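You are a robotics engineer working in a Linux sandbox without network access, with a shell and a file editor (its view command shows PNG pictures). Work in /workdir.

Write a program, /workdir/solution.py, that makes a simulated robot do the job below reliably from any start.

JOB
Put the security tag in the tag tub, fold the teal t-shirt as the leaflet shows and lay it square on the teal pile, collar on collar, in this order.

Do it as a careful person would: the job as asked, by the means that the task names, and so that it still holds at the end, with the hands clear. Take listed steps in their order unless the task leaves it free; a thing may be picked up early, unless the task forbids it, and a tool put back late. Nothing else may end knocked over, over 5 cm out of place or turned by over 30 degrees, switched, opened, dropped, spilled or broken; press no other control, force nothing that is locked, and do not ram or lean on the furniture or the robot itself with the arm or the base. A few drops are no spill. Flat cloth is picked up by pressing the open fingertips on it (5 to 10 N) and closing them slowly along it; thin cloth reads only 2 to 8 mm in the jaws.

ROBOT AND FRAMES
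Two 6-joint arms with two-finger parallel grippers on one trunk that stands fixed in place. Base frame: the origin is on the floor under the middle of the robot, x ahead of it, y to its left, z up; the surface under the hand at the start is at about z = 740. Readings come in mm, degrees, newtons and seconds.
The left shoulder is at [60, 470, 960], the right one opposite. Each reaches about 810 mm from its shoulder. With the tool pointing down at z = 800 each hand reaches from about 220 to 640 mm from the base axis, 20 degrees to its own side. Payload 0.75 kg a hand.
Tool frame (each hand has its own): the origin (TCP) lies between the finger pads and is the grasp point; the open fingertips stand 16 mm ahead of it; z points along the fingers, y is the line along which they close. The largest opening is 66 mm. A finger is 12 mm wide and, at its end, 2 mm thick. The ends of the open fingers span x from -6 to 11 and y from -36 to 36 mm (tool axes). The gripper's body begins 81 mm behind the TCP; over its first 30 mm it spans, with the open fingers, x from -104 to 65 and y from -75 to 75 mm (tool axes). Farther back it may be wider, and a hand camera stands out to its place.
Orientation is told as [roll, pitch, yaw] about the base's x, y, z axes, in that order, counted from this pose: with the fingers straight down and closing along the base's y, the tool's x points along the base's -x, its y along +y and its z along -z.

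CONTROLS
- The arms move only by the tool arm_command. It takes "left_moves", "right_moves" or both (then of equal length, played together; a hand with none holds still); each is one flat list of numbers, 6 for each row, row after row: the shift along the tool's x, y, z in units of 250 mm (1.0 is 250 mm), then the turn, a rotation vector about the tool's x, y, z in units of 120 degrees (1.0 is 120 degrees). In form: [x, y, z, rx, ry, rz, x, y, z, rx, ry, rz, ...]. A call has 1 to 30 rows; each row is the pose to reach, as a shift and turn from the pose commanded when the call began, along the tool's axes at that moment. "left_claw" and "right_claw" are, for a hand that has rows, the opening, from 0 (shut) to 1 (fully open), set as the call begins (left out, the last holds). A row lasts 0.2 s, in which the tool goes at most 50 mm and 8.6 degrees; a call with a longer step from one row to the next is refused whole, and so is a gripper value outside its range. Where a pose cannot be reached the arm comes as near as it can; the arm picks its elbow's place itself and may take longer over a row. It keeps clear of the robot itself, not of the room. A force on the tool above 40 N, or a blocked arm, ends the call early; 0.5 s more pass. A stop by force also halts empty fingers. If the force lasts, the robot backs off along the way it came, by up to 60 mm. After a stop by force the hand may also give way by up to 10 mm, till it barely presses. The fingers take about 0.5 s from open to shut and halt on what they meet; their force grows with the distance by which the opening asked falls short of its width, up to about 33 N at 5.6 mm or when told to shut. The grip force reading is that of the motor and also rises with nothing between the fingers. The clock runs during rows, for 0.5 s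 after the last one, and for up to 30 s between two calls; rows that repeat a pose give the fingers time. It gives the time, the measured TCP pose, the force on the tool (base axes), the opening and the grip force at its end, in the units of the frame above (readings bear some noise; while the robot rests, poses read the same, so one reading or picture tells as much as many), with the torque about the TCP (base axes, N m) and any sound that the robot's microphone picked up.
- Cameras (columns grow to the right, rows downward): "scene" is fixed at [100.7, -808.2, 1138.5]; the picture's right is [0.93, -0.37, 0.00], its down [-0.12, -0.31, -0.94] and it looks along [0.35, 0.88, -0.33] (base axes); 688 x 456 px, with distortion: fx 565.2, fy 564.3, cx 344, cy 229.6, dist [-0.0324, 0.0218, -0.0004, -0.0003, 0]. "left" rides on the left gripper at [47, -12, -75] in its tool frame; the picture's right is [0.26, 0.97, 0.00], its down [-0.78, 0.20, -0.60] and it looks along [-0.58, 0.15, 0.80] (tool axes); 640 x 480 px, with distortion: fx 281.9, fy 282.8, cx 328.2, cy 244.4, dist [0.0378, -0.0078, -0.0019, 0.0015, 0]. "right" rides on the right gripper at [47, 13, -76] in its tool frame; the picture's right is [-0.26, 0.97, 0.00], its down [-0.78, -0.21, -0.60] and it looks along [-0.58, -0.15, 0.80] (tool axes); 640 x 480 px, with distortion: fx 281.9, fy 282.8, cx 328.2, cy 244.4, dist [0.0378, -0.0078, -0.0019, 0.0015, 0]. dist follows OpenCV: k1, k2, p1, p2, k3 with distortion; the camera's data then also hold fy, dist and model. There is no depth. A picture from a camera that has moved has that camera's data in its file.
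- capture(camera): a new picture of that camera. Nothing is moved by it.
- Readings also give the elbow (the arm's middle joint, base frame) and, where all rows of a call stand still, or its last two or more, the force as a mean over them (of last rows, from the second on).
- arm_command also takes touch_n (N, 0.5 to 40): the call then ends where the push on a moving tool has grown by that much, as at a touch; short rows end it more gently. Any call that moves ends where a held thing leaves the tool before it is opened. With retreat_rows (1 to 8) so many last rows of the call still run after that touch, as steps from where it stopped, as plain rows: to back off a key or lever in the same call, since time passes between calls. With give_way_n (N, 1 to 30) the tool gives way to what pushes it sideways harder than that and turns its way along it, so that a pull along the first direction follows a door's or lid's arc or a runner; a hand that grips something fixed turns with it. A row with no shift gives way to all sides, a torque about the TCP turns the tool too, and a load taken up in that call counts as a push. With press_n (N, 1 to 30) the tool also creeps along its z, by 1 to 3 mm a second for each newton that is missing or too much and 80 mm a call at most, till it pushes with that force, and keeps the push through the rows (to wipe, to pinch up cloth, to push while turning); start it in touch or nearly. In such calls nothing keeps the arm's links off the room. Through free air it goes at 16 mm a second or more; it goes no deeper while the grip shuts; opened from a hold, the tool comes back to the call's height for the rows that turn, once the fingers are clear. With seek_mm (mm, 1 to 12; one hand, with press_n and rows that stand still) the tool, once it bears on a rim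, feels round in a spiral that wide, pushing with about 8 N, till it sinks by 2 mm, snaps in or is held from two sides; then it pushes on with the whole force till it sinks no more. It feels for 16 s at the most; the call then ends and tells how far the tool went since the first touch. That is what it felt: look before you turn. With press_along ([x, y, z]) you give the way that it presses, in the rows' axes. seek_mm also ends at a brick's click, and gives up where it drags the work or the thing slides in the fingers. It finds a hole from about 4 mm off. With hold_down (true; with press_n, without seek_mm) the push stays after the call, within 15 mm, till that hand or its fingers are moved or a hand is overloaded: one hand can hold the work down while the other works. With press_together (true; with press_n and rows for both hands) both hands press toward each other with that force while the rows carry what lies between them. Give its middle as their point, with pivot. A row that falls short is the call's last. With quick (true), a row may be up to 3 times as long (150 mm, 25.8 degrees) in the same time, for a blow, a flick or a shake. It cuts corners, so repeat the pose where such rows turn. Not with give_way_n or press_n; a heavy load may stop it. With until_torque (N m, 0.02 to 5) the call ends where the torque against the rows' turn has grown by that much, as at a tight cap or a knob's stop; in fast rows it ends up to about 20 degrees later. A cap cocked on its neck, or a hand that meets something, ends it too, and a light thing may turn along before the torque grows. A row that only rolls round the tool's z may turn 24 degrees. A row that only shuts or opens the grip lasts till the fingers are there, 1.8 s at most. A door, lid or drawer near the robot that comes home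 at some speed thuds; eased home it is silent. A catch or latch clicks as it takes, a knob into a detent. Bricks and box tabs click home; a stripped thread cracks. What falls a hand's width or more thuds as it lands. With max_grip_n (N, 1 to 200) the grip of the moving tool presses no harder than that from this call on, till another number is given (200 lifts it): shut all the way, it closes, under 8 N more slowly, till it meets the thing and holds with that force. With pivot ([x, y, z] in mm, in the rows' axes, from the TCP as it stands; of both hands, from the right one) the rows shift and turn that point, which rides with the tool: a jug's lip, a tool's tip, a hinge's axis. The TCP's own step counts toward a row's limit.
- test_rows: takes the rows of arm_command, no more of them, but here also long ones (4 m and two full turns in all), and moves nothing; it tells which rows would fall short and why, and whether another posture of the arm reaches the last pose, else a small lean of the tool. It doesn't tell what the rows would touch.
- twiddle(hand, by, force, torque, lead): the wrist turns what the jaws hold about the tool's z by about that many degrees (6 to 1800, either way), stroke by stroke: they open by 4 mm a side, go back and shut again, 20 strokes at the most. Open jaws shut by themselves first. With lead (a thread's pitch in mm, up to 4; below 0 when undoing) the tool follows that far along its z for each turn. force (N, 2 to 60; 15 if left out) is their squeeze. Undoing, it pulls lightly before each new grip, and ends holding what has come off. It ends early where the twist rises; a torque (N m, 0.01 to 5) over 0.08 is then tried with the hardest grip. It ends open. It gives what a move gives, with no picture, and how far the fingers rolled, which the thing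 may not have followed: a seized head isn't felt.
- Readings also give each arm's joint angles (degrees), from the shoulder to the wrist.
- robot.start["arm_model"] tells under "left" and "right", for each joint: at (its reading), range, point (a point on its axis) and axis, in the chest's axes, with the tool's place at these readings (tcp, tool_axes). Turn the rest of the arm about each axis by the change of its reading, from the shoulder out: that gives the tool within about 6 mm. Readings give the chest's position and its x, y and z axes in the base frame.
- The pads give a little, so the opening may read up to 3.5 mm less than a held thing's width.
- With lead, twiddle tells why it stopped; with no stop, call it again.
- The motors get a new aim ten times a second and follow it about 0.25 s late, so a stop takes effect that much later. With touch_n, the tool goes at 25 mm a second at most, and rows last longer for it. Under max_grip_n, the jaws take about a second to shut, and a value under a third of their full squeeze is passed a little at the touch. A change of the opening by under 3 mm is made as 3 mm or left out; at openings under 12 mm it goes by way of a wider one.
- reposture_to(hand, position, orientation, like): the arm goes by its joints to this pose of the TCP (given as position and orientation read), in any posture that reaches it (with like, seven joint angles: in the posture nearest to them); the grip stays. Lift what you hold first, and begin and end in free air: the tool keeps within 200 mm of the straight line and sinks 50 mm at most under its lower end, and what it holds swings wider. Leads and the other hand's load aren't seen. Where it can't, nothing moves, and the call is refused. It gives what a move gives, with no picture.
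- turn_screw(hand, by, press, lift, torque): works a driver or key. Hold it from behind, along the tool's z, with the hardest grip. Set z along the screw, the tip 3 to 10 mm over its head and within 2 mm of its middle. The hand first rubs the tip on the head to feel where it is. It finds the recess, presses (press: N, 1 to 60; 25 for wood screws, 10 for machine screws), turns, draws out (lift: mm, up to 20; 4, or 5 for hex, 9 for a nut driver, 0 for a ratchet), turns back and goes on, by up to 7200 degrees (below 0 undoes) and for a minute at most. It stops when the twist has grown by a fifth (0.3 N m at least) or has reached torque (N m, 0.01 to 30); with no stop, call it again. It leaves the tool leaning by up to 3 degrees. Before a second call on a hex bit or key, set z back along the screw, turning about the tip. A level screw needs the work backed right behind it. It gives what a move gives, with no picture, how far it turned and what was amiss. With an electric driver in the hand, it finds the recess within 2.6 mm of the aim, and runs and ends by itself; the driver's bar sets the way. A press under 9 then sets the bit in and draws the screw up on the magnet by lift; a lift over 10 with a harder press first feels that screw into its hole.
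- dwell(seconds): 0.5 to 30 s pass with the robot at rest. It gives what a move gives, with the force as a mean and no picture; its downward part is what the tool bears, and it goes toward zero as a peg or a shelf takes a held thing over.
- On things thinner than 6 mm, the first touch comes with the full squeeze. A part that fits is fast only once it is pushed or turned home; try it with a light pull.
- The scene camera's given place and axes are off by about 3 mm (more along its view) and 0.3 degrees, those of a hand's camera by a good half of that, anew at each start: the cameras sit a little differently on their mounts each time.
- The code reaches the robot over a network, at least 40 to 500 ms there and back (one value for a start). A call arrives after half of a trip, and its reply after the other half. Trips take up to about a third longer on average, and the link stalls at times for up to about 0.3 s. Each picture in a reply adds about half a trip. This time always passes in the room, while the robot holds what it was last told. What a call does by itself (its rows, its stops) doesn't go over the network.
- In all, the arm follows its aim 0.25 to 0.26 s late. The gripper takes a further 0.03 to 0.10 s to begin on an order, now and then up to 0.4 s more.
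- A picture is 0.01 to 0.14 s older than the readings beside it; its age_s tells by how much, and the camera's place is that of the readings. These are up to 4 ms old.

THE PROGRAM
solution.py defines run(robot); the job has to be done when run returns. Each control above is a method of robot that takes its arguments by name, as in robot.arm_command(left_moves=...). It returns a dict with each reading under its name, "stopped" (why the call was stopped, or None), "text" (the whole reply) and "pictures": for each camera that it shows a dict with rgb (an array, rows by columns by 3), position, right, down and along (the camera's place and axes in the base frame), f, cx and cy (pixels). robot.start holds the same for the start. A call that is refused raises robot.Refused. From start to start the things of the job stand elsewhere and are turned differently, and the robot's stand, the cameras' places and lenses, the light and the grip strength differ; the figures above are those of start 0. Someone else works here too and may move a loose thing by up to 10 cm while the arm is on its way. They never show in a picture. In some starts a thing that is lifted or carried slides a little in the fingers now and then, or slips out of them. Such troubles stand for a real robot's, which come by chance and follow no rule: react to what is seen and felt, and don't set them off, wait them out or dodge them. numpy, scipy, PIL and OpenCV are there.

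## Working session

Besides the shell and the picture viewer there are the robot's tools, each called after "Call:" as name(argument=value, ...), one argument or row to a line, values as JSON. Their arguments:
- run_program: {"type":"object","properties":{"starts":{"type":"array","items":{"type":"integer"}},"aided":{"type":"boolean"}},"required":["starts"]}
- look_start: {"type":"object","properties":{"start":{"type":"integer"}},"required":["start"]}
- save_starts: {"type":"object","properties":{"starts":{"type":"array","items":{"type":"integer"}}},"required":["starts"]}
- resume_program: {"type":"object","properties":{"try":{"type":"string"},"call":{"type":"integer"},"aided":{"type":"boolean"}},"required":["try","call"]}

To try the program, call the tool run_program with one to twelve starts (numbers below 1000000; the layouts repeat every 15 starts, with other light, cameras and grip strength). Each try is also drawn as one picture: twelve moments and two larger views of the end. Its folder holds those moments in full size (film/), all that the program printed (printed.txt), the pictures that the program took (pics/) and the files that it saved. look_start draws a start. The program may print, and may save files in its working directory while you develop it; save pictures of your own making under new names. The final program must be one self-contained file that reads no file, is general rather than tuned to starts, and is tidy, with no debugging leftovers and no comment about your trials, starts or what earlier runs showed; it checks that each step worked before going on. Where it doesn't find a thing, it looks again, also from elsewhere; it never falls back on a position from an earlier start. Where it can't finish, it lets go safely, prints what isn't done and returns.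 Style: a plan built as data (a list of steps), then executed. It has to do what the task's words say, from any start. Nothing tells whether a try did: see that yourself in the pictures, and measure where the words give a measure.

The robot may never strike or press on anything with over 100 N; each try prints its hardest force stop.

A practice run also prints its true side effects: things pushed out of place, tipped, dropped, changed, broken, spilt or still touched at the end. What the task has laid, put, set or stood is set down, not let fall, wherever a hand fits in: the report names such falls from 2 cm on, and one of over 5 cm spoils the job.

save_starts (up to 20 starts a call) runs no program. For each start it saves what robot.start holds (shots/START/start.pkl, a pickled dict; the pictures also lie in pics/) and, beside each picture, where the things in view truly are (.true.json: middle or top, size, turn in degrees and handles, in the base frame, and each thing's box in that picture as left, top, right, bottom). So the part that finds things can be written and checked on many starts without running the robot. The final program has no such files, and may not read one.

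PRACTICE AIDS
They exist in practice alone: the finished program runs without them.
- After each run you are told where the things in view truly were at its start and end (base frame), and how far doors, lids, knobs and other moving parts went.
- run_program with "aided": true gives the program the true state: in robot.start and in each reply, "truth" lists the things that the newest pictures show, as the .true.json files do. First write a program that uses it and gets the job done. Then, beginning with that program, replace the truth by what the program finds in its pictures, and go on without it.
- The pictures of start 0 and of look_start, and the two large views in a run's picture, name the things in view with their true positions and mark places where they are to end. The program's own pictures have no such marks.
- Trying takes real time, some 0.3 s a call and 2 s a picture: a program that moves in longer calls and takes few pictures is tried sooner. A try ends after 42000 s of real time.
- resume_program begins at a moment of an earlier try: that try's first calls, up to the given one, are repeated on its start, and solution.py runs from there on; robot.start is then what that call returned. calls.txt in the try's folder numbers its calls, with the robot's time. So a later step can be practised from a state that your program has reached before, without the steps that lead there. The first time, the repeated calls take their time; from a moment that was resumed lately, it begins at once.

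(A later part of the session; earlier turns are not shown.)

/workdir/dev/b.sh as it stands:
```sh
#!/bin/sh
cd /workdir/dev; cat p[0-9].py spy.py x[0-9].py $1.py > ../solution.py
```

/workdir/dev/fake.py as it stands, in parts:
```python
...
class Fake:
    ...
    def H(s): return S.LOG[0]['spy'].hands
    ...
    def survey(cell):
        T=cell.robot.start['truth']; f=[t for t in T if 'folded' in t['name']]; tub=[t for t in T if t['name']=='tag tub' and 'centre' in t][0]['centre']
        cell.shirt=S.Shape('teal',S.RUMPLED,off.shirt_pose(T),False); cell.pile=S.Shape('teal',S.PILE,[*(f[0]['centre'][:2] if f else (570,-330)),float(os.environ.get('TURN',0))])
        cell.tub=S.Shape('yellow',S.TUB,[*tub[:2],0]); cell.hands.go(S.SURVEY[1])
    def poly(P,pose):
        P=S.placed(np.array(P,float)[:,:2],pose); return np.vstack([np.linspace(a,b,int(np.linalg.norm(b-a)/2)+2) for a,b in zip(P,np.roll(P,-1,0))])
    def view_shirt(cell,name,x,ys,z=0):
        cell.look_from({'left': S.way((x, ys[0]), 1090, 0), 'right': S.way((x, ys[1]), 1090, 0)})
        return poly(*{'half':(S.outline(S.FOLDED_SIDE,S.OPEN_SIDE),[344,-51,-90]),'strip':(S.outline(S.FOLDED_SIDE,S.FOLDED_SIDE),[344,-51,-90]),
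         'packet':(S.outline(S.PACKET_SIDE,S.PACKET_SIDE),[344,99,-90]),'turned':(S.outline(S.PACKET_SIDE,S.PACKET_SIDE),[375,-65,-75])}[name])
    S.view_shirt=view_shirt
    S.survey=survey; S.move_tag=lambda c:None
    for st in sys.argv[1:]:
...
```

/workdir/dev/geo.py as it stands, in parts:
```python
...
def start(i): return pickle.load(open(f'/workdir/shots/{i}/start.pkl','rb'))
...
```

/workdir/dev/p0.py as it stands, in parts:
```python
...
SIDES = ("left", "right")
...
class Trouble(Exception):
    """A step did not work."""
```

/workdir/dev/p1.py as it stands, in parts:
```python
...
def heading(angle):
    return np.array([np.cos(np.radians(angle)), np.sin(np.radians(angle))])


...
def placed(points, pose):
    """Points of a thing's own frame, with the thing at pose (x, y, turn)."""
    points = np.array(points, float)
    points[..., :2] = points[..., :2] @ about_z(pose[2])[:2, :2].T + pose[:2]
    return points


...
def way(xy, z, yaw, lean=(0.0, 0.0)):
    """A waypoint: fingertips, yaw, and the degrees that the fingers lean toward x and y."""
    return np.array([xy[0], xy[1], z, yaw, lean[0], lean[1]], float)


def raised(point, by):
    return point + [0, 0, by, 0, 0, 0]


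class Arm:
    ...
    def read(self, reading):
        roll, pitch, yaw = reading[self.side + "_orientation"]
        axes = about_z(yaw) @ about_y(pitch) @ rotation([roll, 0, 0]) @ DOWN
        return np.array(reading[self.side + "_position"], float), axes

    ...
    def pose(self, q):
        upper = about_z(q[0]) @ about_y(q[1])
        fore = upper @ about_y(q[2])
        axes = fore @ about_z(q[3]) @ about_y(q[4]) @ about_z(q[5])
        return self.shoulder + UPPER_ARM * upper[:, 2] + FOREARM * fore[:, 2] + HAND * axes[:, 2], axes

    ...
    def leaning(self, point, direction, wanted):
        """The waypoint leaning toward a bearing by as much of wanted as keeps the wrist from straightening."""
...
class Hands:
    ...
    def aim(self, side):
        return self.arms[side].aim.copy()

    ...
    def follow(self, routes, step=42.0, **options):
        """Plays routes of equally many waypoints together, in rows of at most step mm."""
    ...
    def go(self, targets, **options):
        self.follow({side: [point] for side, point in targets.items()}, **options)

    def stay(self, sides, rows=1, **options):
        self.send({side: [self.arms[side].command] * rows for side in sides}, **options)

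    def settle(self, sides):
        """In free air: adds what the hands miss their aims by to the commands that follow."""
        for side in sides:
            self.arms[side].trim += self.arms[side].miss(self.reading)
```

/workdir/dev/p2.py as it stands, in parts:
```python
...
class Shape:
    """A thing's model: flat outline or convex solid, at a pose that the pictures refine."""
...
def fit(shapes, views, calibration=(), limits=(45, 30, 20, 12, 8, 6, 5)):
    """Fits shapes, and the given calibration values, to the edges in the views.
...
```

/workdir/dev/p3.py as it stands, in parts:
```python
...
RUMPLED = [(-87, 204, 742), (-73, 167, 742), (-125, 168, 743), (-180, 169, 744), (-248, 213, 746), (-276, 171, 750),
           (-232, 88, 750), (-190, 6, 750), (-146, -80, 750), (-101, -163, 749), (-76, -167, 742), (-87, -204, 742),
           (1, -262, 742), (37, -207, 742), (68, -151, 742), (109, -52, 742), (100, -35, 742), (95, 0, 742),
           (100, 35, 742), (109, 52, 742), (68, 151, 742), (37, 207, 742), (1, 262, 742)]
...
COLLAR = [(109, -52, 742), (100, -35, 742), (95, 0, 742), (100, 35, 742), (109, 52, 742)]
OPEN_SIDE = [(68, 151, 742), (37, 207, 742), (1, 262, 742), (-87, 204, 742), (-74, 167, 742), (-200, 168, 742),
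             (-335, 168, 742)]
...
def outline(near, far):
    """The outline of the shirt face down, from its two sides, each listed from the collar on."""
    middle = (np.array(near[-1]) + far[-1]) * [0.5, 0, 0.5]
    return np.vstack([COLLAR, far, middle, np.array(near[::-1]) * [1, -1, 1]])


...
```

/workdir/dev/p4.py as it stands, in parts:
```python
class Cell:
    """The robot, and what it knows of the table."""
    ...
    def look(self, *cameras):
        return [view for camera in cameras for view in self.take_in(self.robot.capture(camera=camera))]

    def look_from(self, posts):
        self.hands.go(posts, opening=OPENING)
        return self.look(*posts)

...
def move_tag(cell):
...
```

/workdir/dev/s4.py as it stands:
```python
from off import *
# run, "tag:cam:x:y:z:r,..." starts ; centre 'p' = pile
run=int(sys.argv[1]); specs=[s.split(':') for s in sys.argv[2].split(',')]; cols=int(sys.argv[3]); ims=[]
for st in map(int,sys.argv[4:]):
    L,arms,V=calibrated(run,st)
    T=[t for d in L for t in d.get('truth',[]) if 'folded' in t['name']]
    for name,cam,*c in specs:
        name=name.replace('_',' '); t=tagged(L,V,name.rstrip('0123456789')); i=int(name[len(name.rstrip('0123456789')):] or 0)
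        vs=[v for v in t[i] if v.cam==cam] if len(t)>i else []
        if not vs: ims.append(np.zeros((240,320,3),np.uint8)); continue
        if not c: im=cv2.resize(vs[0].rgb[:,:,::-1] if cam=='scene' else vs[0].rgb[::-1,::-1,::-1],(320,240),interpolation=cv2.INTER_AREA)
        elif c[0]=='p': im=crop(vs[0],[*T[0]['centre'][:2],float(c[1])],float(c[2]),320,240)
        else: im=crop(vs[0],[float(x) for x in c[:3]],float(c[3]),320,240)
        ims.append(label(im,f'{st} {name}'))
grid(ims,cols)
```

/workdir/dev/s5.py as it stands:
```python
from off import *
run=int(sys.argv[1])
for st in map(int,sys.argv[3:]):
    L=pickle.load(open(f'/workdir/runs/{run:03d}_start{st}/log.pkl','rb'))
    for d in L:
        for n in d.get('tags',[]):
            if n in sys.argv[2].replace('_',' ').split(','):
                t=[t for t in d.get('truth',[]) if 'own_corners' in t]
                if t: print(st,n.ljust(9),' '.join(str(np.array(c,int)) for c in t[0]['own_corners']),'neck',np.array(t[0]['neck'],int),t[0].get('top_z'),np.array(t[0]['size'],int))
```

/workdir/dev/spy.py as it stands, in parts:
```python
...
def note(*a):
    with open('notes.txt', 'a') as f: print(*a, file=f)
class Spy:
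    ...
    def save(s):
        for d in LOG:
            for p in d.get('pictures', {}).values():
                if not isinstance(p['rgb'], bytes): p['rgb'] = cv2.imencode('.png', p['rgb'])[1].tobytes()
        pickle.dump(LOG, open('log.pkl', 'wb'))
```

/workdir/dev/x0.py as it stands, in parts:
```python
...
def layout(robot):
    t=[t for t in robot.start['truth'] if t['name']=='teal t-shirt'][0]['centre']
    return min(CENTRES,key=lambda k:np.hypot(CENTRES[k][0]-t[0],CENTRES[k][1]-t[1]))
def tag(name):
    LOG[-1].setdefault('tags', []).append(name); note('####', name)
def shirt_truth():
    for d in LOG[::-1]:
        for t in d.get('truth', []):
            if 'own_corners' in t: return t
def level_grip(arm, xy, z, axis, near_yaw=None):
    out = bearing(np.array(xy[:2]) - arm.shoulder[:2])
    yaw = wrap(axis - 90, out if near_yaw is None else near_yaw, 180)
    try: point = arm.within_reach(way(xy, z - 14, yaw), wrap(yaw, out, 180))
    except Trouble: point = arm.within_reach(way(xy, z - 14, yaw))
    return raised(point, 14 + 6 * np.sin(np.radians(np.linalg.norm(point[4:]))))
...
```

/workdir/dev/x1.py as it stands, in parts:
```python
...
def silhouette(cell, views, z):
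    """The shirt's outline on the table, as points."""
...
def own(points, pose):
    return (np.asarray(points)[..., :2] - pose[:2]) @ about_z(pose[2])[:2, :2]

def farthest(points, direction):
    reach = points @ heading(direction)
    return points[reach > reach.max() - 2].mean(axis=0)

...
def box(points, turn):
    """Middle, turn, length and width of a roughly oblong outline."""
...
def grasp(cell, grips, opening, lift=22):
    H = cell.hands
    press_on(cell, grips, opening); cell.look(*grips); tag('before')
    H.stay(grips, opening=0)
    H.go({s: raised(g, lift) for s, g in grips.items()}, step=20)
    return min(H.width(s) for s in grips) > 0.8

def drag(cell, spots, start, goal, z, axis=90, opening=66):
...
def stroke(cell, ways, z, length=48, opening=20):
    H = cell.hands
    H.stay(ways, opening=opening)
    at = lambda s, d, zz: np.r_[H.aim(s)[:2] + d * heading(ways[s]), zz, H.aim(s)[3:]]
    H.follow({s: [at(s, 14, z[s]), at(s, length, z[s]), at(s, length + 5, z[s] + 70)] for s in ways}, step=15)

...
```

View /workdir/dev/z.png

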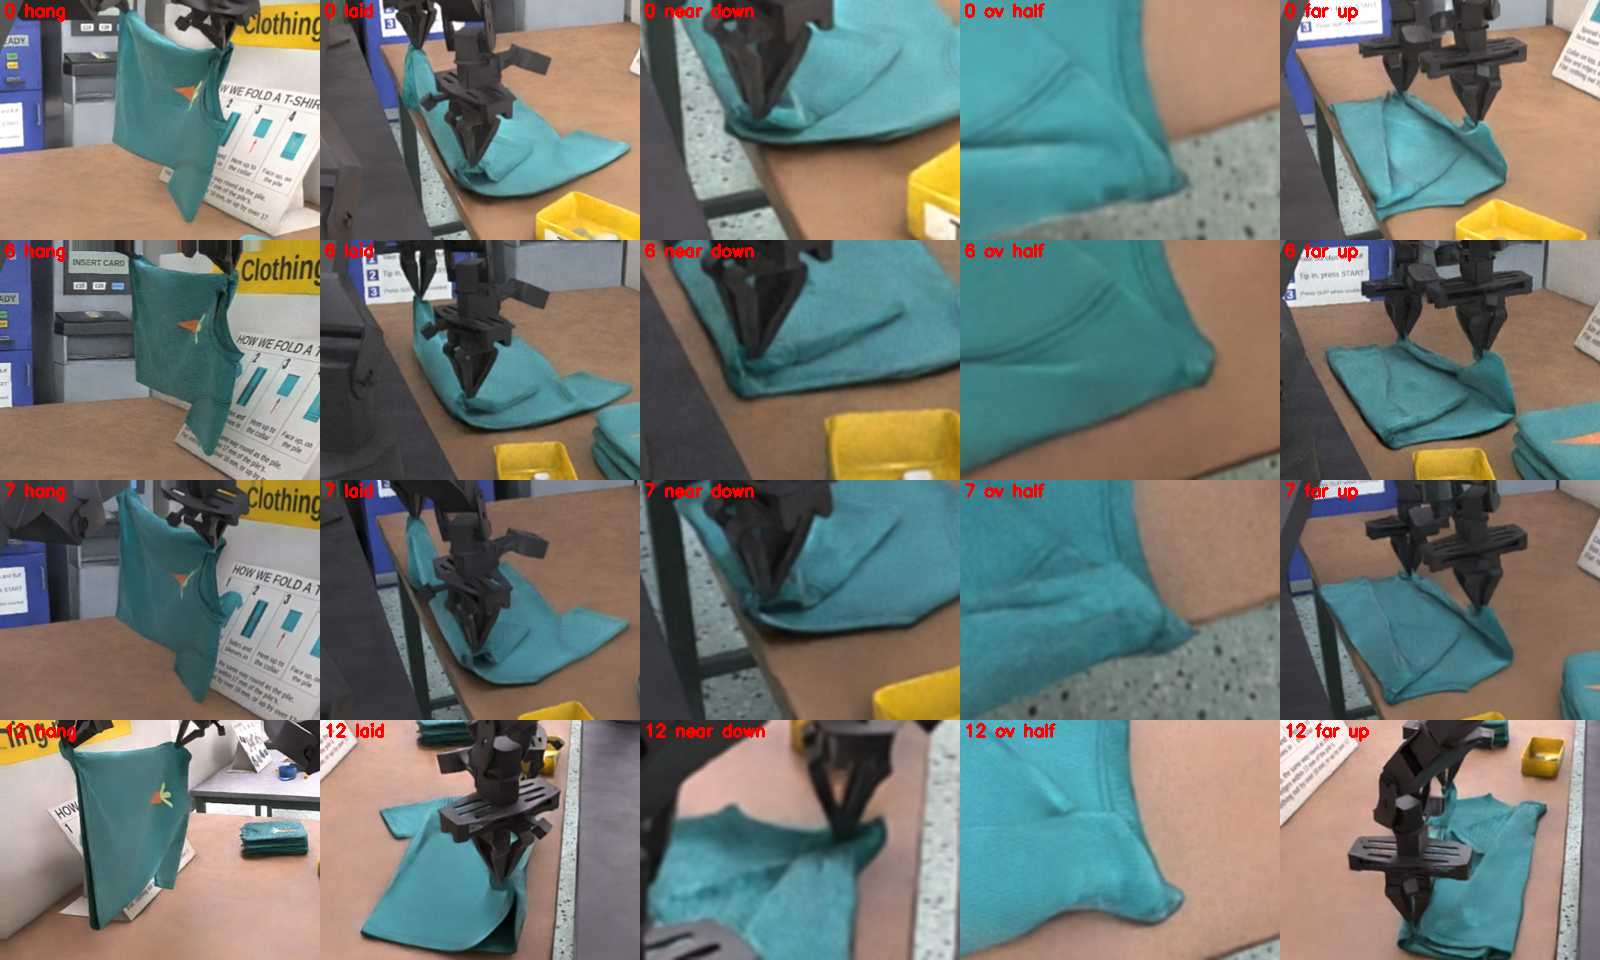

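```bash
cd /workdir/dev && sed -i "s/,t\[0\].get('top_z'),np.array(t\[0\]\['size'\],int))/,t[0].get('top_z'))/" s5.py; python3 s5.py 10 ov_drag,hang,laid,near_down,ov_half,far_up,ov_strip 0 6 12; grep -h -A12 "shirt \[" ../runs/010_start0/notes.txt | cut -c1-170; grep -h -A3 -B3 "#### hang" ../runs/010_start0/notes.txt | cut -c1-170; grep -h -B8 "#### near down" ../runs/010_start0/notes.txt | grep " t=" | cut -c1-170; python3 s4.py 10 before0:right,before0:left,hang:right,hang:left 4 0 6
```

```text
0 ov drag   [354 298 745] [449 -20 749] [ 291 -221  742] [566 182 743] neck [504 -75 742] 757.0
0 hang      [ 615  261 1179] [618 278 864] [617 -69 780] [652 -28 977] neck [ 603 -131 1038] 1180.0
0 laid      [273 261 860] [430 273 742] [538 -68 745] [393 -18 746] neck [ 284 -142  755] 865.0
0 near down [324 257 764] [430 273 742] [537 -68 745] [393 -18 746] neck [ 282 -140  752] 776.0
0 ov half   [335 274 754] [430 273 742] [537 -69 745] [394 -18 746] neck [ 283 -143  743] 769.0
0 far up    [356 275 755] [401 267 757] [419 -52 807] [410 -14 746] neck [ 302 -139  742] 819.0
0 ov strip  [317 272 756] [359 269 755] [315 -69 758] [409 -10 746] neck [ 304 -139  742] 770.0
6 ov drag   [344 295 745] [437 -24 747] [ 261 -226  742] [569 166 742] neck [484 -84 742] 757.0
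6 hang      [ 631  254 1174] [626 277 873] [590 -62 786] [ 691  -37 1005] neck [ 608 -137 1038] 1180.0
6 laid      [274 253 846] [466 277 742] [545 -61 743] [401 -25 746] neck [ 296 -137  746] 854.0
6 near down [325 260 763] [466 277 742] [544 -63 742] [392 -31 747] neck [ 293 -136  743] 773.0
6 ov half   [324 253 756] [445 262 742] [548 -66 741] [393 -49 747] neck [ 306 -162  742] 770.0
6 far up    [346 256 757] [393 253 767] [426 -56 812] [407 -46 746] neck [ 318 -155  742] 829.0
6 ov strip  [316 255 755] [344 250 755] [321 -74 766] [407 -46 745] neck [ 318 -155  742] 772.0
12 ov drag   [343 290 743] [434 -28 746] [ 236 -218  741] [567 154 741] neck [470 -95 742] 761.0
12 hang      [ 622  263 1176] [584 282 871] [601 -55 784] [ 658  -26 1000] neck [ 598 -125 1040] 1183.0
12 laid      [276 257 851] [439 279 742] [537 -59 744] [377 -19 746] neck [ 288 -135  759] 859.0
12 near down [339 248 764] [439 280 742] [535 -61 744] [376 -21 745] neck [ 282 -133  757] 775.0
12 ov half   [355 270 757] [439 280 742] [535 -61 744] [376 -21 745] neck [ 283 -136  743] 770.0
12 far up    [372 272 757] [390 268 766] [417 -42 813] [396 -17 745] neck [ 303 -132  743] 828.0
12 ov strip  [332 271 748] [335 271 758] [306 -63 761] [395 -14 745] neck [ 306 -131  743] 774.0
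   shirt [417.3 -22.8 -37.9] 178 top [420.6 -25.  -33.8] 61 low [415.1 -24.8 -38.5] 124 [353.5 296.3] [354.0, 298.0, 745.0]
 37 t=64.8 w=271 l n=18 at=[346.9 282.5 765.1 129.8   0.5  -0.3] miss=[-2.   1.5 -3.1] F=[ 0.1 -0.1  3.9] g=36.0 gf=0.1 
 37 t=64.8 w=271 r n=18 at=[537.4   5.6 770.3  71.1   9.7  27.5] miss=[-1.5 -3.3 -5.3] F=[-0.3  0.8  3. ] g=40.0 gf=0.1 
 38 t=66.4 w=285 l n=4 at=[344.5 284.5 743.7 130.2   0.3  -0.1] miss=[ 0.2 -0.4 -4.9] F=[-3.8  3.1 18.8] g=36.1 gf=0.4 
 38 t=66.4 w=285 r n=4 at=[540.6   8.1 746.3  71.2   9.9  28.7] miss=[ -4.6  -5.6 -13.2] F=[-12.   -8.5   9. ] g=40.1 gf=0.1 
   short {'right': np.float64(-1.467814475569071), 'left': np.float64(-1.7364582690672705)}
 39 capture {'camera': 'right'}
 40 capture {'camera': 'left'}
#### before
 41 t=68.4 w=321 l n=1 at=[344.8 282.  743.7 130.1   0.4  -0.2] miss=[-0.   2.1 -4.8] F=[-4.2  0.5 16.7] g=2.3 gf=33.3 
 41 t=68.4 w=321 r n=1 at=[539.7   9.6 746.2  71.7  10.1  28.5] miss=[ -3.7  -7.1 -13.1] F=[-7.8 -5.2  8.6] g=3.3 gf=32.8 
 42 t=69.6 w=340 l n=2 at=[342.3 284.8 761.9 130.1  -0.5   0.4] miss=[ 2.2 -0.7  2. ] F=[-1.  -0.5 -6.3] g=2.2 gf=33.5 
 42 t=69.6 w=340 r n=2 at=[532.5   2.1 756.   71.5   8.4  26.8] miss=[ 3.1  0.  10.8] F=[16.8 13.7 -7.2] g=3.2 gf=33.5 
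    SHIRT [[615.0, 261.0, 1179.0], [606.0, 277.0, 864.0], [609.0, -69.0, 779.0], [650.0, -29.0, 977.0]] neck [600.0, -131.0, 1038.0] top 1180.0 open 0.17
 45 capture {'camera': 'left'}
 46 capture {'camera': 'right'}
#### hang
 47 t=83.3 w=508 l n=26 at=[275.3 258.2 851.6 -45.    0.3   0.1] miss=[-0.2 -2.5 -0.7] F=[ 3.4 -1.3  0.8] g=2.2 gf=32.9 
 47 t=83.3 w=508 r n=26 at=[ 275.7 -114.5  786.3   12.     0.5    0.1] miss=[-0.5  2.3 -4.2] F=[0.8 0.6 3.9] g=3.0 gf=33.0 
 48 capture {'camera': 'scene'}
 47 t=83.3 w=508 r n=26 at=[ 275.7 -114.5  786.3   12.     0.5    0.1] miss=[-0.5  2.3 -4.2] F=[0.8 0.6 3.9] g=3.0 gf=33.0 
 49 t=86.6 w=547 l n=10 at=[326.7 254.8 756.3 -44.7   0.4   0.2] miss=[-0.3  0.9 -2.3] F=[-6.   3.1  3.2] g=2.2 gf=33.0 
 49 t=86.6 w=547 r n=10 at=[ 257.  -114.7  761.9   11.9    0.6    0. ] miss=[-0.9  2.4 -3.9] F=[1.2 1.2 4. ] g=3.0 gf=32.9 
```

View /workdir/dev/z.png

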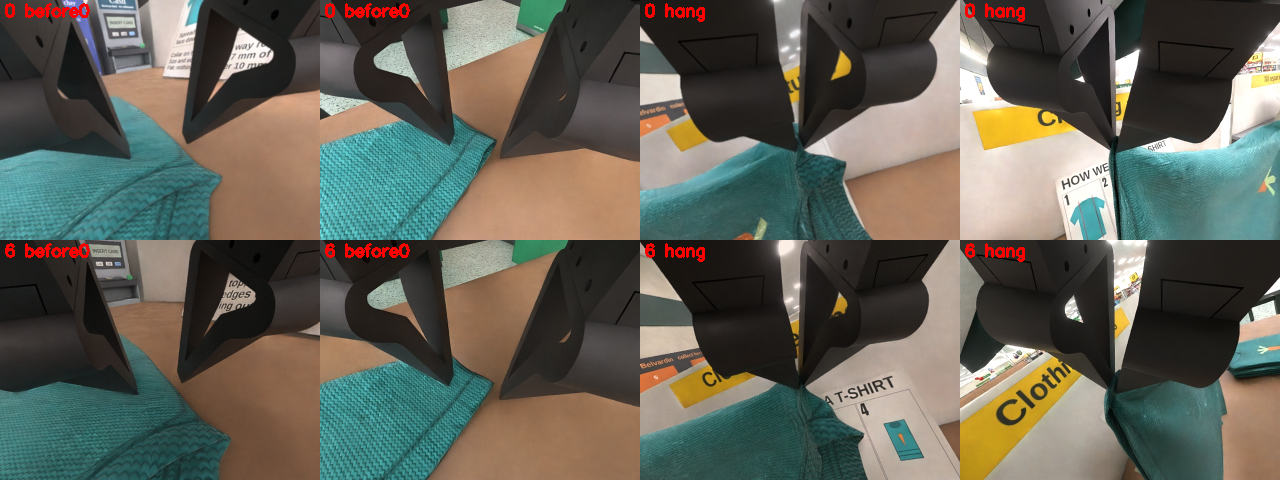

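```bash
cd /workdir/dev && cat >> x1.py <<'E'

def straddle(arm, edge, inward, opening, z, near_yaw, outside=7):
    return level_grip(arm, edge[:2] + (opening / 2 - outside) * heading(inward), z, inward, near_yaw)

def gable(start, end, rise=.92):
    """Waypoints that fold cloth over while it hangs straight down from the fingers."""
    r = np.linalg.norm(end[:2] - start[:2]) / 2
    return [np.r_[(start + t * (end - start))[:2], max(744 + rise * r * h, end[2] * (t > .5) + 3), (start + t * (end - start))[3:]] for t, h in ((.12, .3), (.44, .95), (.56, 1), (.9, .28))] + [end]

def reach(p, axis, sign, low, high):
    band = p[(p[:, 1 - axis] > low) & (p[:, 1 - axis] < high), axis] * sign
    return np.median(band[band > band.max() - 8])
E
cat > e10.py <<'E'
# shoulder v, tension, stroke dz, release lean, hem width, hem (opening, rise), packet (opening, end, stroke height)
VARS={0:(128,-5,3,0,146,(56,.92),(66,-90,36)),1:(128,-5,8,0,146,(56,.92),(66,-90,28)),2:(128,-5,3,25,146,(48,.92),(56,-90,36)),3:(128,5,8,25,146,(66,.92),(66,-80,36)),
      4:(120,-5,3,0,136,(56,1),(56,-90,28)),5:(136,-5,8,0,136,(48,1),(66,-100,36)),6:(120,5,3,25,156,(56,.92),(66,-90,44)),7:(136,5,8,25,156,(66,1),(56,-100,36)),
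      8:(128,5,3,0,146,(40,.92),(66,-90,28)),9:(128,-15,14,25,146,(56,.8),(66,-80,28)),12:(128,-15,14,0,136,(66,.8),(56,-90,44)),13:(128,5,0,25,146,(56,1),(66,-90,36))}
def run(robot):
    robot = Spy(robot); cell = Cell(robot); H = robot.hands = cell.hands; L, R = cell.arms['left'], cell.arms['right']
    try:
        k = layout(robot); sv, tension, dz, rl, hemw, (ho, hrise), (po, pend, pz) = VARS[k]; note('VAR', k, VARS[k]); so, co, ci, side = 36, 36, -100, 4
        survey(cell); note('   pile', cell.pile.pose)
        try: move_tag(cell)
        except Trouble as e: note('TROUBLE', e); H.go({h: raised(H.aim(h), 100) for h in SIDES}, opening=66)
        Q = np.array([385., -45, -47])
        drag(cell, {'right': (-50, -100), 'left': (-10, 125)}, cell.shirt.pose.copy(), Q, 745, 0)
        views = cell.look_from({'left': way((290, 300), 1000, 0), 'right': way((440, -70), 1000, 45)}); tag('ov drag')
        shirt = Shape('teal', RUMPLED, Q, False); fit([shirt], views, limits=(40, 30, 20, 12, 8, 5)); P = shirt.pose
        top = Shape('teal', RUMPLED[14:], P, False); fit([top], views, limits=(12, 8, 5)); low = Shape('teal', RUMPLED[1:8], P, False); fit([low], views, limits=(15, 12, 8, 5))
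        note('   shirt', P, shirt.support, 'top', top.pose, top.support, 'low', low.pose, low.support, placed((-248, 213), low.pose), shirt_truth()['own_corners'][0])
        su = 109 - (sv - 52) * 41 / 99
        grips = {'right': straddle(R, placed((su, sv), top.pose), top.pose[2] + 195, so, 742, 60), 'left': straddle(L, placed(np.array([-248, 213]) + side * heading(-34), low.pose), min(low.pose[2] + ci, -140), co, 742, 125, 5)}
        if not grasp(cell, grips, {'right': so, 'left': co}): raise Trouble('first')
        ur, vr = su - (so - 7) * .97, sv - (so - 7) * .26; ul, vl = -335 + 28, 150
        ys = -160 + 109 - ur; dy = ur - ul + tension; hang = 262 + vr; up = vl - vr; xe = 250; yl = -88; yr = 20; cturn = yl - grips['left'][3]
        def both(x, z): return {'right': way((x, ys), z, yr), 'left': way((x, ys + dy), z + up, yl)}
        def route_of(*pts): return {h: [p[h] for p in pts] for h in SIDES}
        x0 = 630
        H.follow(route_of({'right': way((480, -50), 870, 45), 'left': way((390, 260), 890, yl - cturn * .6)}, {'right': way((500, -80), 1000, 25), 'left': way((470, 255), 1040, yl - cturn * .2)}, both(540, 740 + hang + 25), both(x0, 740 + hang + 25)), step=35)
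        H.settle(SIDES); cell.look('scene'); tag('hang')
        H.follow(route_of(both(x0, 740 + hang + 5), both(x0 - 45, 740 + hang - 22), both(xe + 30 + (x0 - 45 - xe - 30) * 108 / (hang - 64), 740 + 150)), step=22)
        cell.look('scene', 'left', 'right'); tag('half laid')
        H.follow(route_of(both(xe + 30, 740 + 42)), step=22)
        cell.look('scene', 'left', 'right'); tag('laid')
        P = np.array([332., -160 + 109, -90.])
        end = L.leaning(way(placed((ul + 3, vl - hemw - 10), P), 753 + dz, yl), 180, rl)
        H.follow({'right': [way((xe + 12, ys), 768, yr), way((xe + 8, ys), 759, yr), way((xe + 8, ys), 759, yr)], 'left': [way((xe + 22, ys + dy), 740 + 68, yl), way((xe + 45, ys + dy), 740 + 42, yl, end[4:] / 2), end]}, step=15)
        cell.look('scene'); tag('near down')
        stroke(cell, {'left': 10, 'right': -70}, {'left': 749 + dz + rl / 6, 'right': 750 + dz}, 40)
        views = cell.look_from({'left': way((260, 230), 1090, 0), 'right': way((260, -90), 1090, 0)}); cell.look('scene'); tag('ov half')
        shirt = Shape('teal', COLLAR[1:] + OPEN_SIDE + [(-335, 40, 742)], P, False); fit([shirt], views, limits=(45, 30, 20, 12, 8, 5)); P = shirt.pose.copy(); p = own(silhouette(cell, views, 745), P)
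        near = [reach(p, 1, -1, a, b) for a, b in ((20, 70), (-140, -90), (-315, -265))]
        tip, corner = farthest(p, 85), farthest(p, 135); note('   half', P, shirt.support, 'near', np.array(near), 'tip', tip, 'corner', corner)
        edge = np.array([corner[0] + 20, reach(p, 1, 1, corner[0] + 10, corner[0] + 40)]); tip = tip + 8 * heading(-59)
        grips = {'right': straddle(R, placed(tip, P), P[2] + 235, 40, 742, 55), 'left': straddle(L, placed(edge, P), P[2] - 90, 40, 742, -90)}
        if not grasp(cell, grips, 40, 15): raise Trouble('far side')
        P[:2] += 20 * heading(P[2] + 85); routes = {}; far = np.clip(186 - near[0], 82, 102), np.clip(hemw - near[2], 50, 90)
        for h, (u, v), turn in (('right', tip + 33 * heading(235), 70), ('left', edge - [0, 33], 0)):
            vc = np.interp(u, [-290, 45], far[::-1]); slope = (far[0] - far[1]) / 335
            end = cell.arms[h].leaning(way(placed((u + 2 * (v - vc) * slope, 2 * vc - v + 10), P), 757 + dz, grips[h][3] + turn), P[2] + (125 if h == 'right' else 90), rl); routes[h] = gable(grips[h], end)
        H.follow({h: r[:3] for h, r in routes.items()}, step=20); cell.look('scene'); tag('far up')
        H.follow({h: r[3:] for h, r in routes.items()}, step=20); cell.look('scene'); tag('far down')
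        stroke(cell, {'left': P[2] - 90, 'right': P[2] - 55}, {'left': 753 + dz + rl / 6, 'right': 754 + dz + rl / 6}, 42)
        pts = view_shirt(cell, 'strip', 270, (230, -90), 748)
        P, length, widths = box(pts, P[2]); p = own(pts, P)
        hem, neck = -reach(p, 0, -1, -25, 25), p[:, 0].max(); d = heading(P[2]); hold = ho - 7; note('   strip', P, length, widths, hem, neck)
        sides = np.array([reach(p, 1, s, hem + 15, hem + 50) for s in (1, -1)]); note('   hem sides', sides)
        g = way(placed((hem - 7 + ho / 2, (sides[0] - sides[1]) / 2 + 3), P), 747, P[2] + 90)
        if not grasp(cell, {'left': g}, ho, 15): raise Trouble('hem')
        pull = 150; start = g - np.r_[pull * d, 0, 0, 0, 0]
        H.go({'left': raised(start, 15)}, step=22); cell.look('scene', 'right'); tag('pulled')
        end = L.leaning(way(start[:2] + (neck - hem - 22 - 2 * hold) * d, 768 + dz, g[3]), P[2] + 180, rl); pts = gable(start, end, hrise)
        H.follow({'left': pts[:3]}, step=25); cell.look('scene', 'right'); tag('hem up')
        H.follow({'left': pts[3:]}, step=20); cell.look('scene'); tag('hem down')
        stroke(cell, {'left': P[2]}, {'left': 762 + dz + rl / 6}, hold + 12, 24)
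        pts = view_shirt(cell, 'packet', 270, (280, -10), 752)
        P, length, widths = box(pts, P[2]); note('   packet', P, length, widths)
        H.go({'right': way((380, -250), 1070, 0)})
        Q = np.array([375., -65, -75])
        drag(cell, {'left': (-40, 0)}, P, Q, 755, 0)
        pts = view_shirt(cell, 'turned', 300, (130, -160), 752)
        P, length, widths = box(pts, Q[2]); p = own(pts, P); back = -reach(p, 0, -1, -25, 25); length = p[:, 0].max() - back; note('   packet', P, length, widths); d = heading(P[2])
        H.go({'left': way((330, 330), 900, -90, (0, -40))})
        g = way(placed((back - 7 + po / 2, 0), P), 748, P[2] + 90)
        if not grasp(cell, {'right': g}, po, 20): raise Trouble('packet')
        H.follow({'right': [way(g[:2] + 25 * d, 790, g[3]), way(g[:2] + 165 * d, 930, g[3]), way(g[:2] + 170 * d, 1060, g[3])]}, step=25)
        cell.look('scene', 'left'); tag('packet up')
        pile = cell.pile.pose; yaw = g[3] + pile[2] - P[2] - 180; hang = length - 30
        def at(u, up, lean): return R.leaning(way(placed((u, 0), pile), 802 + up, yaw), pile[2], lean)
        H.follow({'right': [way((480, -220), 1060, yaw), at(120, hang + 35, 0)]}, step=30); H.settle(['right']); cell.look('scene'); tag('over pile')
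        H.follow({'right': [at(120, hang + 8, 0), at(75, hang - 22, 10), at(pend + 50, 75, 20), at(pend, pz, 30)]}, step=18); cell.look('scene', 'right'); tag('on pile')
        H.stay(['right'], opening=40)
        H.follow({'right': [at(pend - 30, pz, 30), at(pend - 60, pz + 4, 30), at(pend - 60, 130, 10)]}, step=20)
        H.go({'right': way(placed((-60, 0), pile), 1090, pile[2])}, opening=66); cell.look('right', 'scene'); tag('ov end')
        H.go({'right': way(placed((-20, 210), pile), 900, pile[2] - 80)}); cell.look('right'); tag('side')
    except Trouble as e: note('TROUBLE', e)
    except robot.Refused as e: note('REFUSED', e)
    finally: robot.save()
E
python3 - <<'E'
s=open('/workdir/dev/fake.py').read()
s=s.replace("    S.view_shirt=view_shirt\n","    S.view_shirt=view_shirt; S.silhouette=lambda c,v,z: poly(S.outline(S.FOLDED_SIDE,S.OPEN_SIDE),[332,-51,-90])\n")
open('/workdir/dev/fake.py','w').write(s)
E
./b.sh e10; python3 fake.py 0 2 3 5 7 9 12 13
```

```text
0 cpu 1.1 [] 100 t=145.8 w=
  call 45 BODY right [146. -57. 839.] [296. -80. 764.]
  call 47 BODY right [146. -57. 839.] [296. -80. 764.]
  call 48 BODY right [144. -57. 820.] [286. -85. 773.]
2 cpu 1.0 [] 100 t=145.6 w=
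  call 48 BODY right [144. -58. 823.] [286. -85. 778.]
3 cpu 1.0 [] 100 t=144.8 w=
5 cpu 1.0 [] 100 t=143.4 w=
  call 48 BODY right [146. -50. 821.] [289. -76. 778.]
7 cpu 1.0 [] 100 t=145.2 w=
  call 48 BODY right [144. -58. 829.] [286. -85. 784.]
9 cpu 1.0 [] 100 t=143.0 w=
12 cpu 1.0 [] 100 t=143.6 w=
  call 45 BODY right [150. -56. 840.] [299. -79. 764.]
  call 47 BODY right [146. -57. 837.] [296. -80. 761.]
  call 48 BODY right [144. -57. 817.] [286. -85. 770.]
13 cpu 1.0 [] 100 t=144.0 w=
```

```bash
cd /workdir && ls dev && cat dev/e10.py
```

```text
b.sh
ba0.pkl
ba0.py
ba1.py
c1.py
c2.py
c3.pkl
c3.py
c4.py
camerr.py
col.py
e1.py
e10.py
e2.py
e3.py
e4.py
e5.py
e6.py
e7.py
e8.py
e9.py
fake.py
geo.py
k1.npy
k1.py
k2.py
kin.py
lag.py
lag2.py
lib0.py
m0.png
m1.png
m2.png
m3.png
m4.png
mont.py
o.py
o2.py
o3.py
off.py
p0.py
p1.py
p2.py
p3.py
p4.py
q1.py
q2.py
q3.py
q4.py
q5.py
r1.py
r2.py
r3.py
r4.py
r5.py
r6.py
r7.py
s1.py
s2.py
s3.py
s4.py
s5.py
seg.py
sheet.py
spy.py
t1.py
tpl.py
tr.py
x0.py
x1.py
y.png
z.png
z.py
# shoulder v, tension, stroke dz, release lean, hem width, hem (opening, rise), packet (opening, end, stroke height)
VARS={0:(128,-5,3,0,146,(56,.92),(66,-90,36)),1:(128,-5,8,0,146,(56,.92),(66,-90,28)),2:(128,-5,3,25,146,(48,.92),(56,-90,36)),3:(128,5,8,25,146,(66,.92),(66,-80,36)),
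      4:(120,-5,3,0,136,(56,1),(56,-90,28)),5:(136,-5,8,0,136,(48,1),(66,-100,36)),6:(120,5,3,25,156,(56,.92),(66,-90,44)),7:(136,5,8,25,156,(66,1),(56,-100,36)),
      8:(128,5,3,0,146,(40,.92),(66,-90,28)),9:(128,-15,14,25,146,(56,.8),(66,-80,28)),12:(128,-15,14,0,136,(66,.8),(56,-90,44)),13:(128,5,0,25,146,(56,1),(66,-90,36))}
def run(robot):
    robot = Spy(robot); cell = Cell(robot); H = robot.hands = cell.hands; L, R = cell.arms['left'], cell.arms['right']
    try:
        k = layout(robot); sv, tension, dz, rl, hemw, (ho, hrise), (po, pend, pz) = VARS[k]; note('VAR', k, VARS[k]); so, co, ci, side = 36, 36, -100, 4
        survey(cell); note('   pile', cell.pile.pose)
        try: move_tag(cell)
        except Trouble as e: note('TROUBLE', e); H.go({h: raised(H.aim(h), 100) for h in SIDES}, opening=66)
        Q = np.array([385., -45, -47])
        drag(cell, {'right': (-50, -100), 'left': (-10, 125)}, cell.shirt.pose.copy(), Q, 745, 0)
        views = cell.look_from({'left': way((290, 300), 1000, 0), 'right': way((440, -70), 1000, 45)}); tag('ov drag')
        shirt = Shape('teal', RUMPLED, Q, False); fit([shirt], views, limits=(40, 30, 20, 12, 8, 5)); P = shirt.pose
        top = Shape('teal', RUMPLED[14:], P, False); fit([top], views, limits=(12, 8, 5)); low = Shape('teal', RUMPLED[1:8], P, False); fit([low], views, limits=(15, 12, 8, 5))
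        note('   shirt', P, shirt.support, 'top', top.pose, top.support, 'low', low.pose, low.support, placed((-248, 213), low.pose), shirt_truth()['own_corners'][0])
        su = 109 - (sv - 52) * 41 / 99
        grips = {'right': straddle(R, placed((su, sv), top.pose), top.pose[2] + 195, so, 742, 60), 'left': straddle(L, placed(np.array([-248, 213]) + side * heading(-34), low.pose), min(low.pose[2] + ci, -140), co, 742, 125, 5)}
        if not grasp(cell, grips, {'right': so, 'left': co}): raise Trouble('first')
        ur, vr = su - (so - 7) * .97, sv - (so - 7) * .26; ul, vl = -335 + 28, 150
        ys = -160 + 109 - ur; dy = ur - ul + tension; hang = 262 + vr; up = vl - vr; xe = 250; yl = -88; yr = 20; cturn = yl - grips['left'][3]
        def both(x, z): return {'right': way((x, ys), z, yr), 'left': way((x, ys + dy), z + up, yl)}
        def route_of(*pts): return {h: [p[h] for p in pts] for h in SIDES}
        x0 = 630
        H.follow(route_of({'right': way((480, -50), 870, 45), 'left': way((390, 260), 890, yl - cturn * .6)}, {'right': way((500, -80), 1000, 25), 'left': way((470, 255), 1040, yl - cturn * .2)}, both(540, 740 + hang + 25), both(x0, 740 + hang + 25)), step=35)
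        H.settle(SIDES); cell.look('scene'); tag('hang')
        H.follow(route_of(both(x0, 740 + hang + 5), both(x0 - 45, 740 + hang - 22), both(xe + 30 + (x0 - 45 - xe - 30) * 108 / (hang - 64), 740 + 150)), step=22)
        cell.look('scene', 'left', 'right'); tag('half laid')
        H.follow(route_of(both(xe + 30, 740 + 42)), step=22)
        cell.look('scene', 'left', 'right'); tag('laid')
        P = np.array([332., -160 + 109, -90.])
        end = L.leaning(way(placed((ul + 3, vl - hemw - 10), P), 753 + dz, yl), 180, rl)
        H.follow({'right': [way((xe + 12, ys), 768, yr), way((xe + 8, ys), 759, yr), way((xe + 8, ys), 759, yr)], 'left': [way((xe + 22, ys + dy), 740 + 68, yl), way((xe + 45, ys + dy), 740 + 42, yl, end[4:] / 2), end]}, step=15)
        cell.look('scene'); tag('near down')
        stroke(cell, {'left': 10, 'right': -70}, {'left': 749 + dz + rl / 6, 'right': 750 + dz}, 40)
        views = cell.look_from({'left': way((260, 230), 1090, 0), 'right': way((260, -90), 1090, 0)}); cell.look('scene'); tag('ov half')
        shirt = Shape('teal', COLLAR[1:] + OPEN_SIDE + [(-335, 40, 742)], P, False); fit([shirt], views, limits=(45, 30, 20, 12, 8, 5)); P = shirt.pose.copy(); p = own(silhouette(cell, views, 745), P)
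        near = [reach(p, 1, -1, a, b) for a, b in ((20, 70), (-140, -90), (-315, -265))]
        tip, corner = farthest(p, 85), farthest(p, 135); note('   half', P, shirt.support, 'near', np.array(near), 'tip', tip, 'corner', corner)
        edge = np.array([corner[0] + 20, reach(p, 1, 1, corner[0] + 10, corner[0] + 40)]); tip = tip + 8 * heading(-59)
        grips = {'right': straddle(R, placed(tip, P), P[2] + 235, 40, 742, 55), 'left': straddle(L, placed(edge, P), P[2] - 90, 40, 742, -90)}
        if not grasp(cell, grips, 40, 15): raise Trouble('far side')
        P[:2] += 20 * heading(P[2] + 85); routes = {}; far = np.clip(186 - near[0], 82, 102), np.clip(hemw - near[2], 50, 90)
        for h, (u, v), turn in (('right', tip + 33 * heading(235), 70), ('left', edge - [0, 33], 0)):
            vc = np.interp(u, [-290, 45], far[::-1]); slope = (far[0] - far[1]) / 335
            end = cell.arms[h].leaning(way(placed((u + 2 * (v - vc) * slope, 2 * vc - v + 10), P), 757 + dz, grips[h][3] + turn), P[2] + (125 if h == 'right' else 90), rl); routes[h] = gable(grips[h], end)
        H.follow({h: r[:3] for h, r in routes.items()}, step=20); cell.look('scene'); tag('far up')
        H.follow({h: r[3:] for h, r in routes.items()}, step=20); cell.look('scene'); tag('far down')
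        stroke(cell, {'left': P[2] - 90, 'right': P[2] - 55}, {'left': 753 + dz + rl / 6, 'right': 754 + dz + rl / 6}, 42)
        pts = view_shirt(cell, 'strip', 270, (230, -90), 748)
        P, length, widths = box(pts, P[2]); p = own(pts, P)
        hem, neck = -reach(p, 0, -1, -25, 25), p[:, 0].max(); d = heading(P[2]); hold = ho - 7; note('   strip', P, length, widths, hem, neck)
        sides = np.array([reach(p, 1, s, hem + 15, hem + 50) for s in (1, -1)]); note('   hem sides', sides)
        g = way(placed((hem - 7 + ho / 2, (sides[0] - sides[1]) / 2 + 3), P), 747, P[2] + 90)
        if not grasp(cell, {'left': g}, ho, 15): raise Trouble('hem')
        pull = 150; start = g - np.r_[pull * d, 0, 0, 0, 0]
        H.go({'left': raised(start, 15)}, step=22); cell.look('scene', 'right'); tag('pulled')
        end = L.leaning(way(start[:2] + (neck - hem - 22 - 2 * hold) * d, 768 + dz, g[3]), P[2] + 180, rl); pts = gable(start, end, hrise)
        H.follow({'left': pts[:3]}, step=25); cell.look('scene', 'right'); tag('hem up')
        H.follow({'left': pts[3:]}, step=20); cell.look('scene'); tag('hem down')
        stroke(cell, {'left': P[2]}, {'left': 762 + dz + rl / 6}, hold + 12, 24)
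        pts = view_shirt(cell, 'packet', 270, (280, -10), 752)
        P, length, widths = box(pts, P[2]); note('   packet', P, length, widths)
        H.go({'right': way((380, -250), 1070, 0)})
        Q = np.array([375., -65, -75])
        drag(cell, {'left': (-40, 0)}, P, Q, 755, 0)
        pts = view_shirt(cell, 'turned', 300, (130, -160), 752)
        P, length, widths = box(pts, Q[2]); p = own(pts, P); back = -reach(p, 0, -1, -25, 25); length = p[:, 0].max() - back; note('   packet', P, length, widths); d = heading(P[2])
        H.go({'left': way((330, 330), 900, -90, (0, -40))})
        g = way(placed((back - 7 + po / 2, 0), P), 748, P[2] + 90)
        if not grasp(cell, {'right': g}, po, 20): raise Trouble('packet')
        H.follow({'right': [way(g[:2] + 25 * d, 790, g[3]), way(g[:2] + 165 * d, 930, g[3]), way(g[:2] + 170 * d, 1060, g[3])]}, step=25)
        cell.look('scene', 'left'); tag('packet up')
        pile = cell.pile.pose; yaw = g[3] + pile[2] - P[2] - 180; hang = length - 30
        def at(u, up, lean): return R.leaning(way(placed((u, 0), pile), 802 + up, yaw), pile[2], lean)
        H.follow({'right': [way((480, -220), 1060, yaw), at(120, hang + 35, 0)]}, step=30); H.settle(['right']); cell.look('scene'); tag('over pile')
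        H.follow({'right': [at(120, hang + 8, 0), at(75, hang - 22, 10), at(pend + 50, 75, 20), at(pend, pz, 30)]}, step=18); cell.look('scene', 'right'); tag('on pile')
        H.stay(['right'], opening=40)
        H.follow({'right': [at(pend - 30, pz, 30), at(pend - 60, pz + 4, 30), at(pend - 60, 130, 10)]}, step=20)
        H.go({'right': way(placed((-60, 0), pile), 1090, pile[2])}, opening=66); cell.look('right', 'scene'); tag('ov end')
        H.go({'right': way(placed((-20, 210), pile), 900, pile[2] - 80)}); cell.look('right'); tag('side')
    except Trouble as e: note('TROUBLE', e)
    except robot.Refused as e: note('REFUSED', e)
    finally: robot.save()
```

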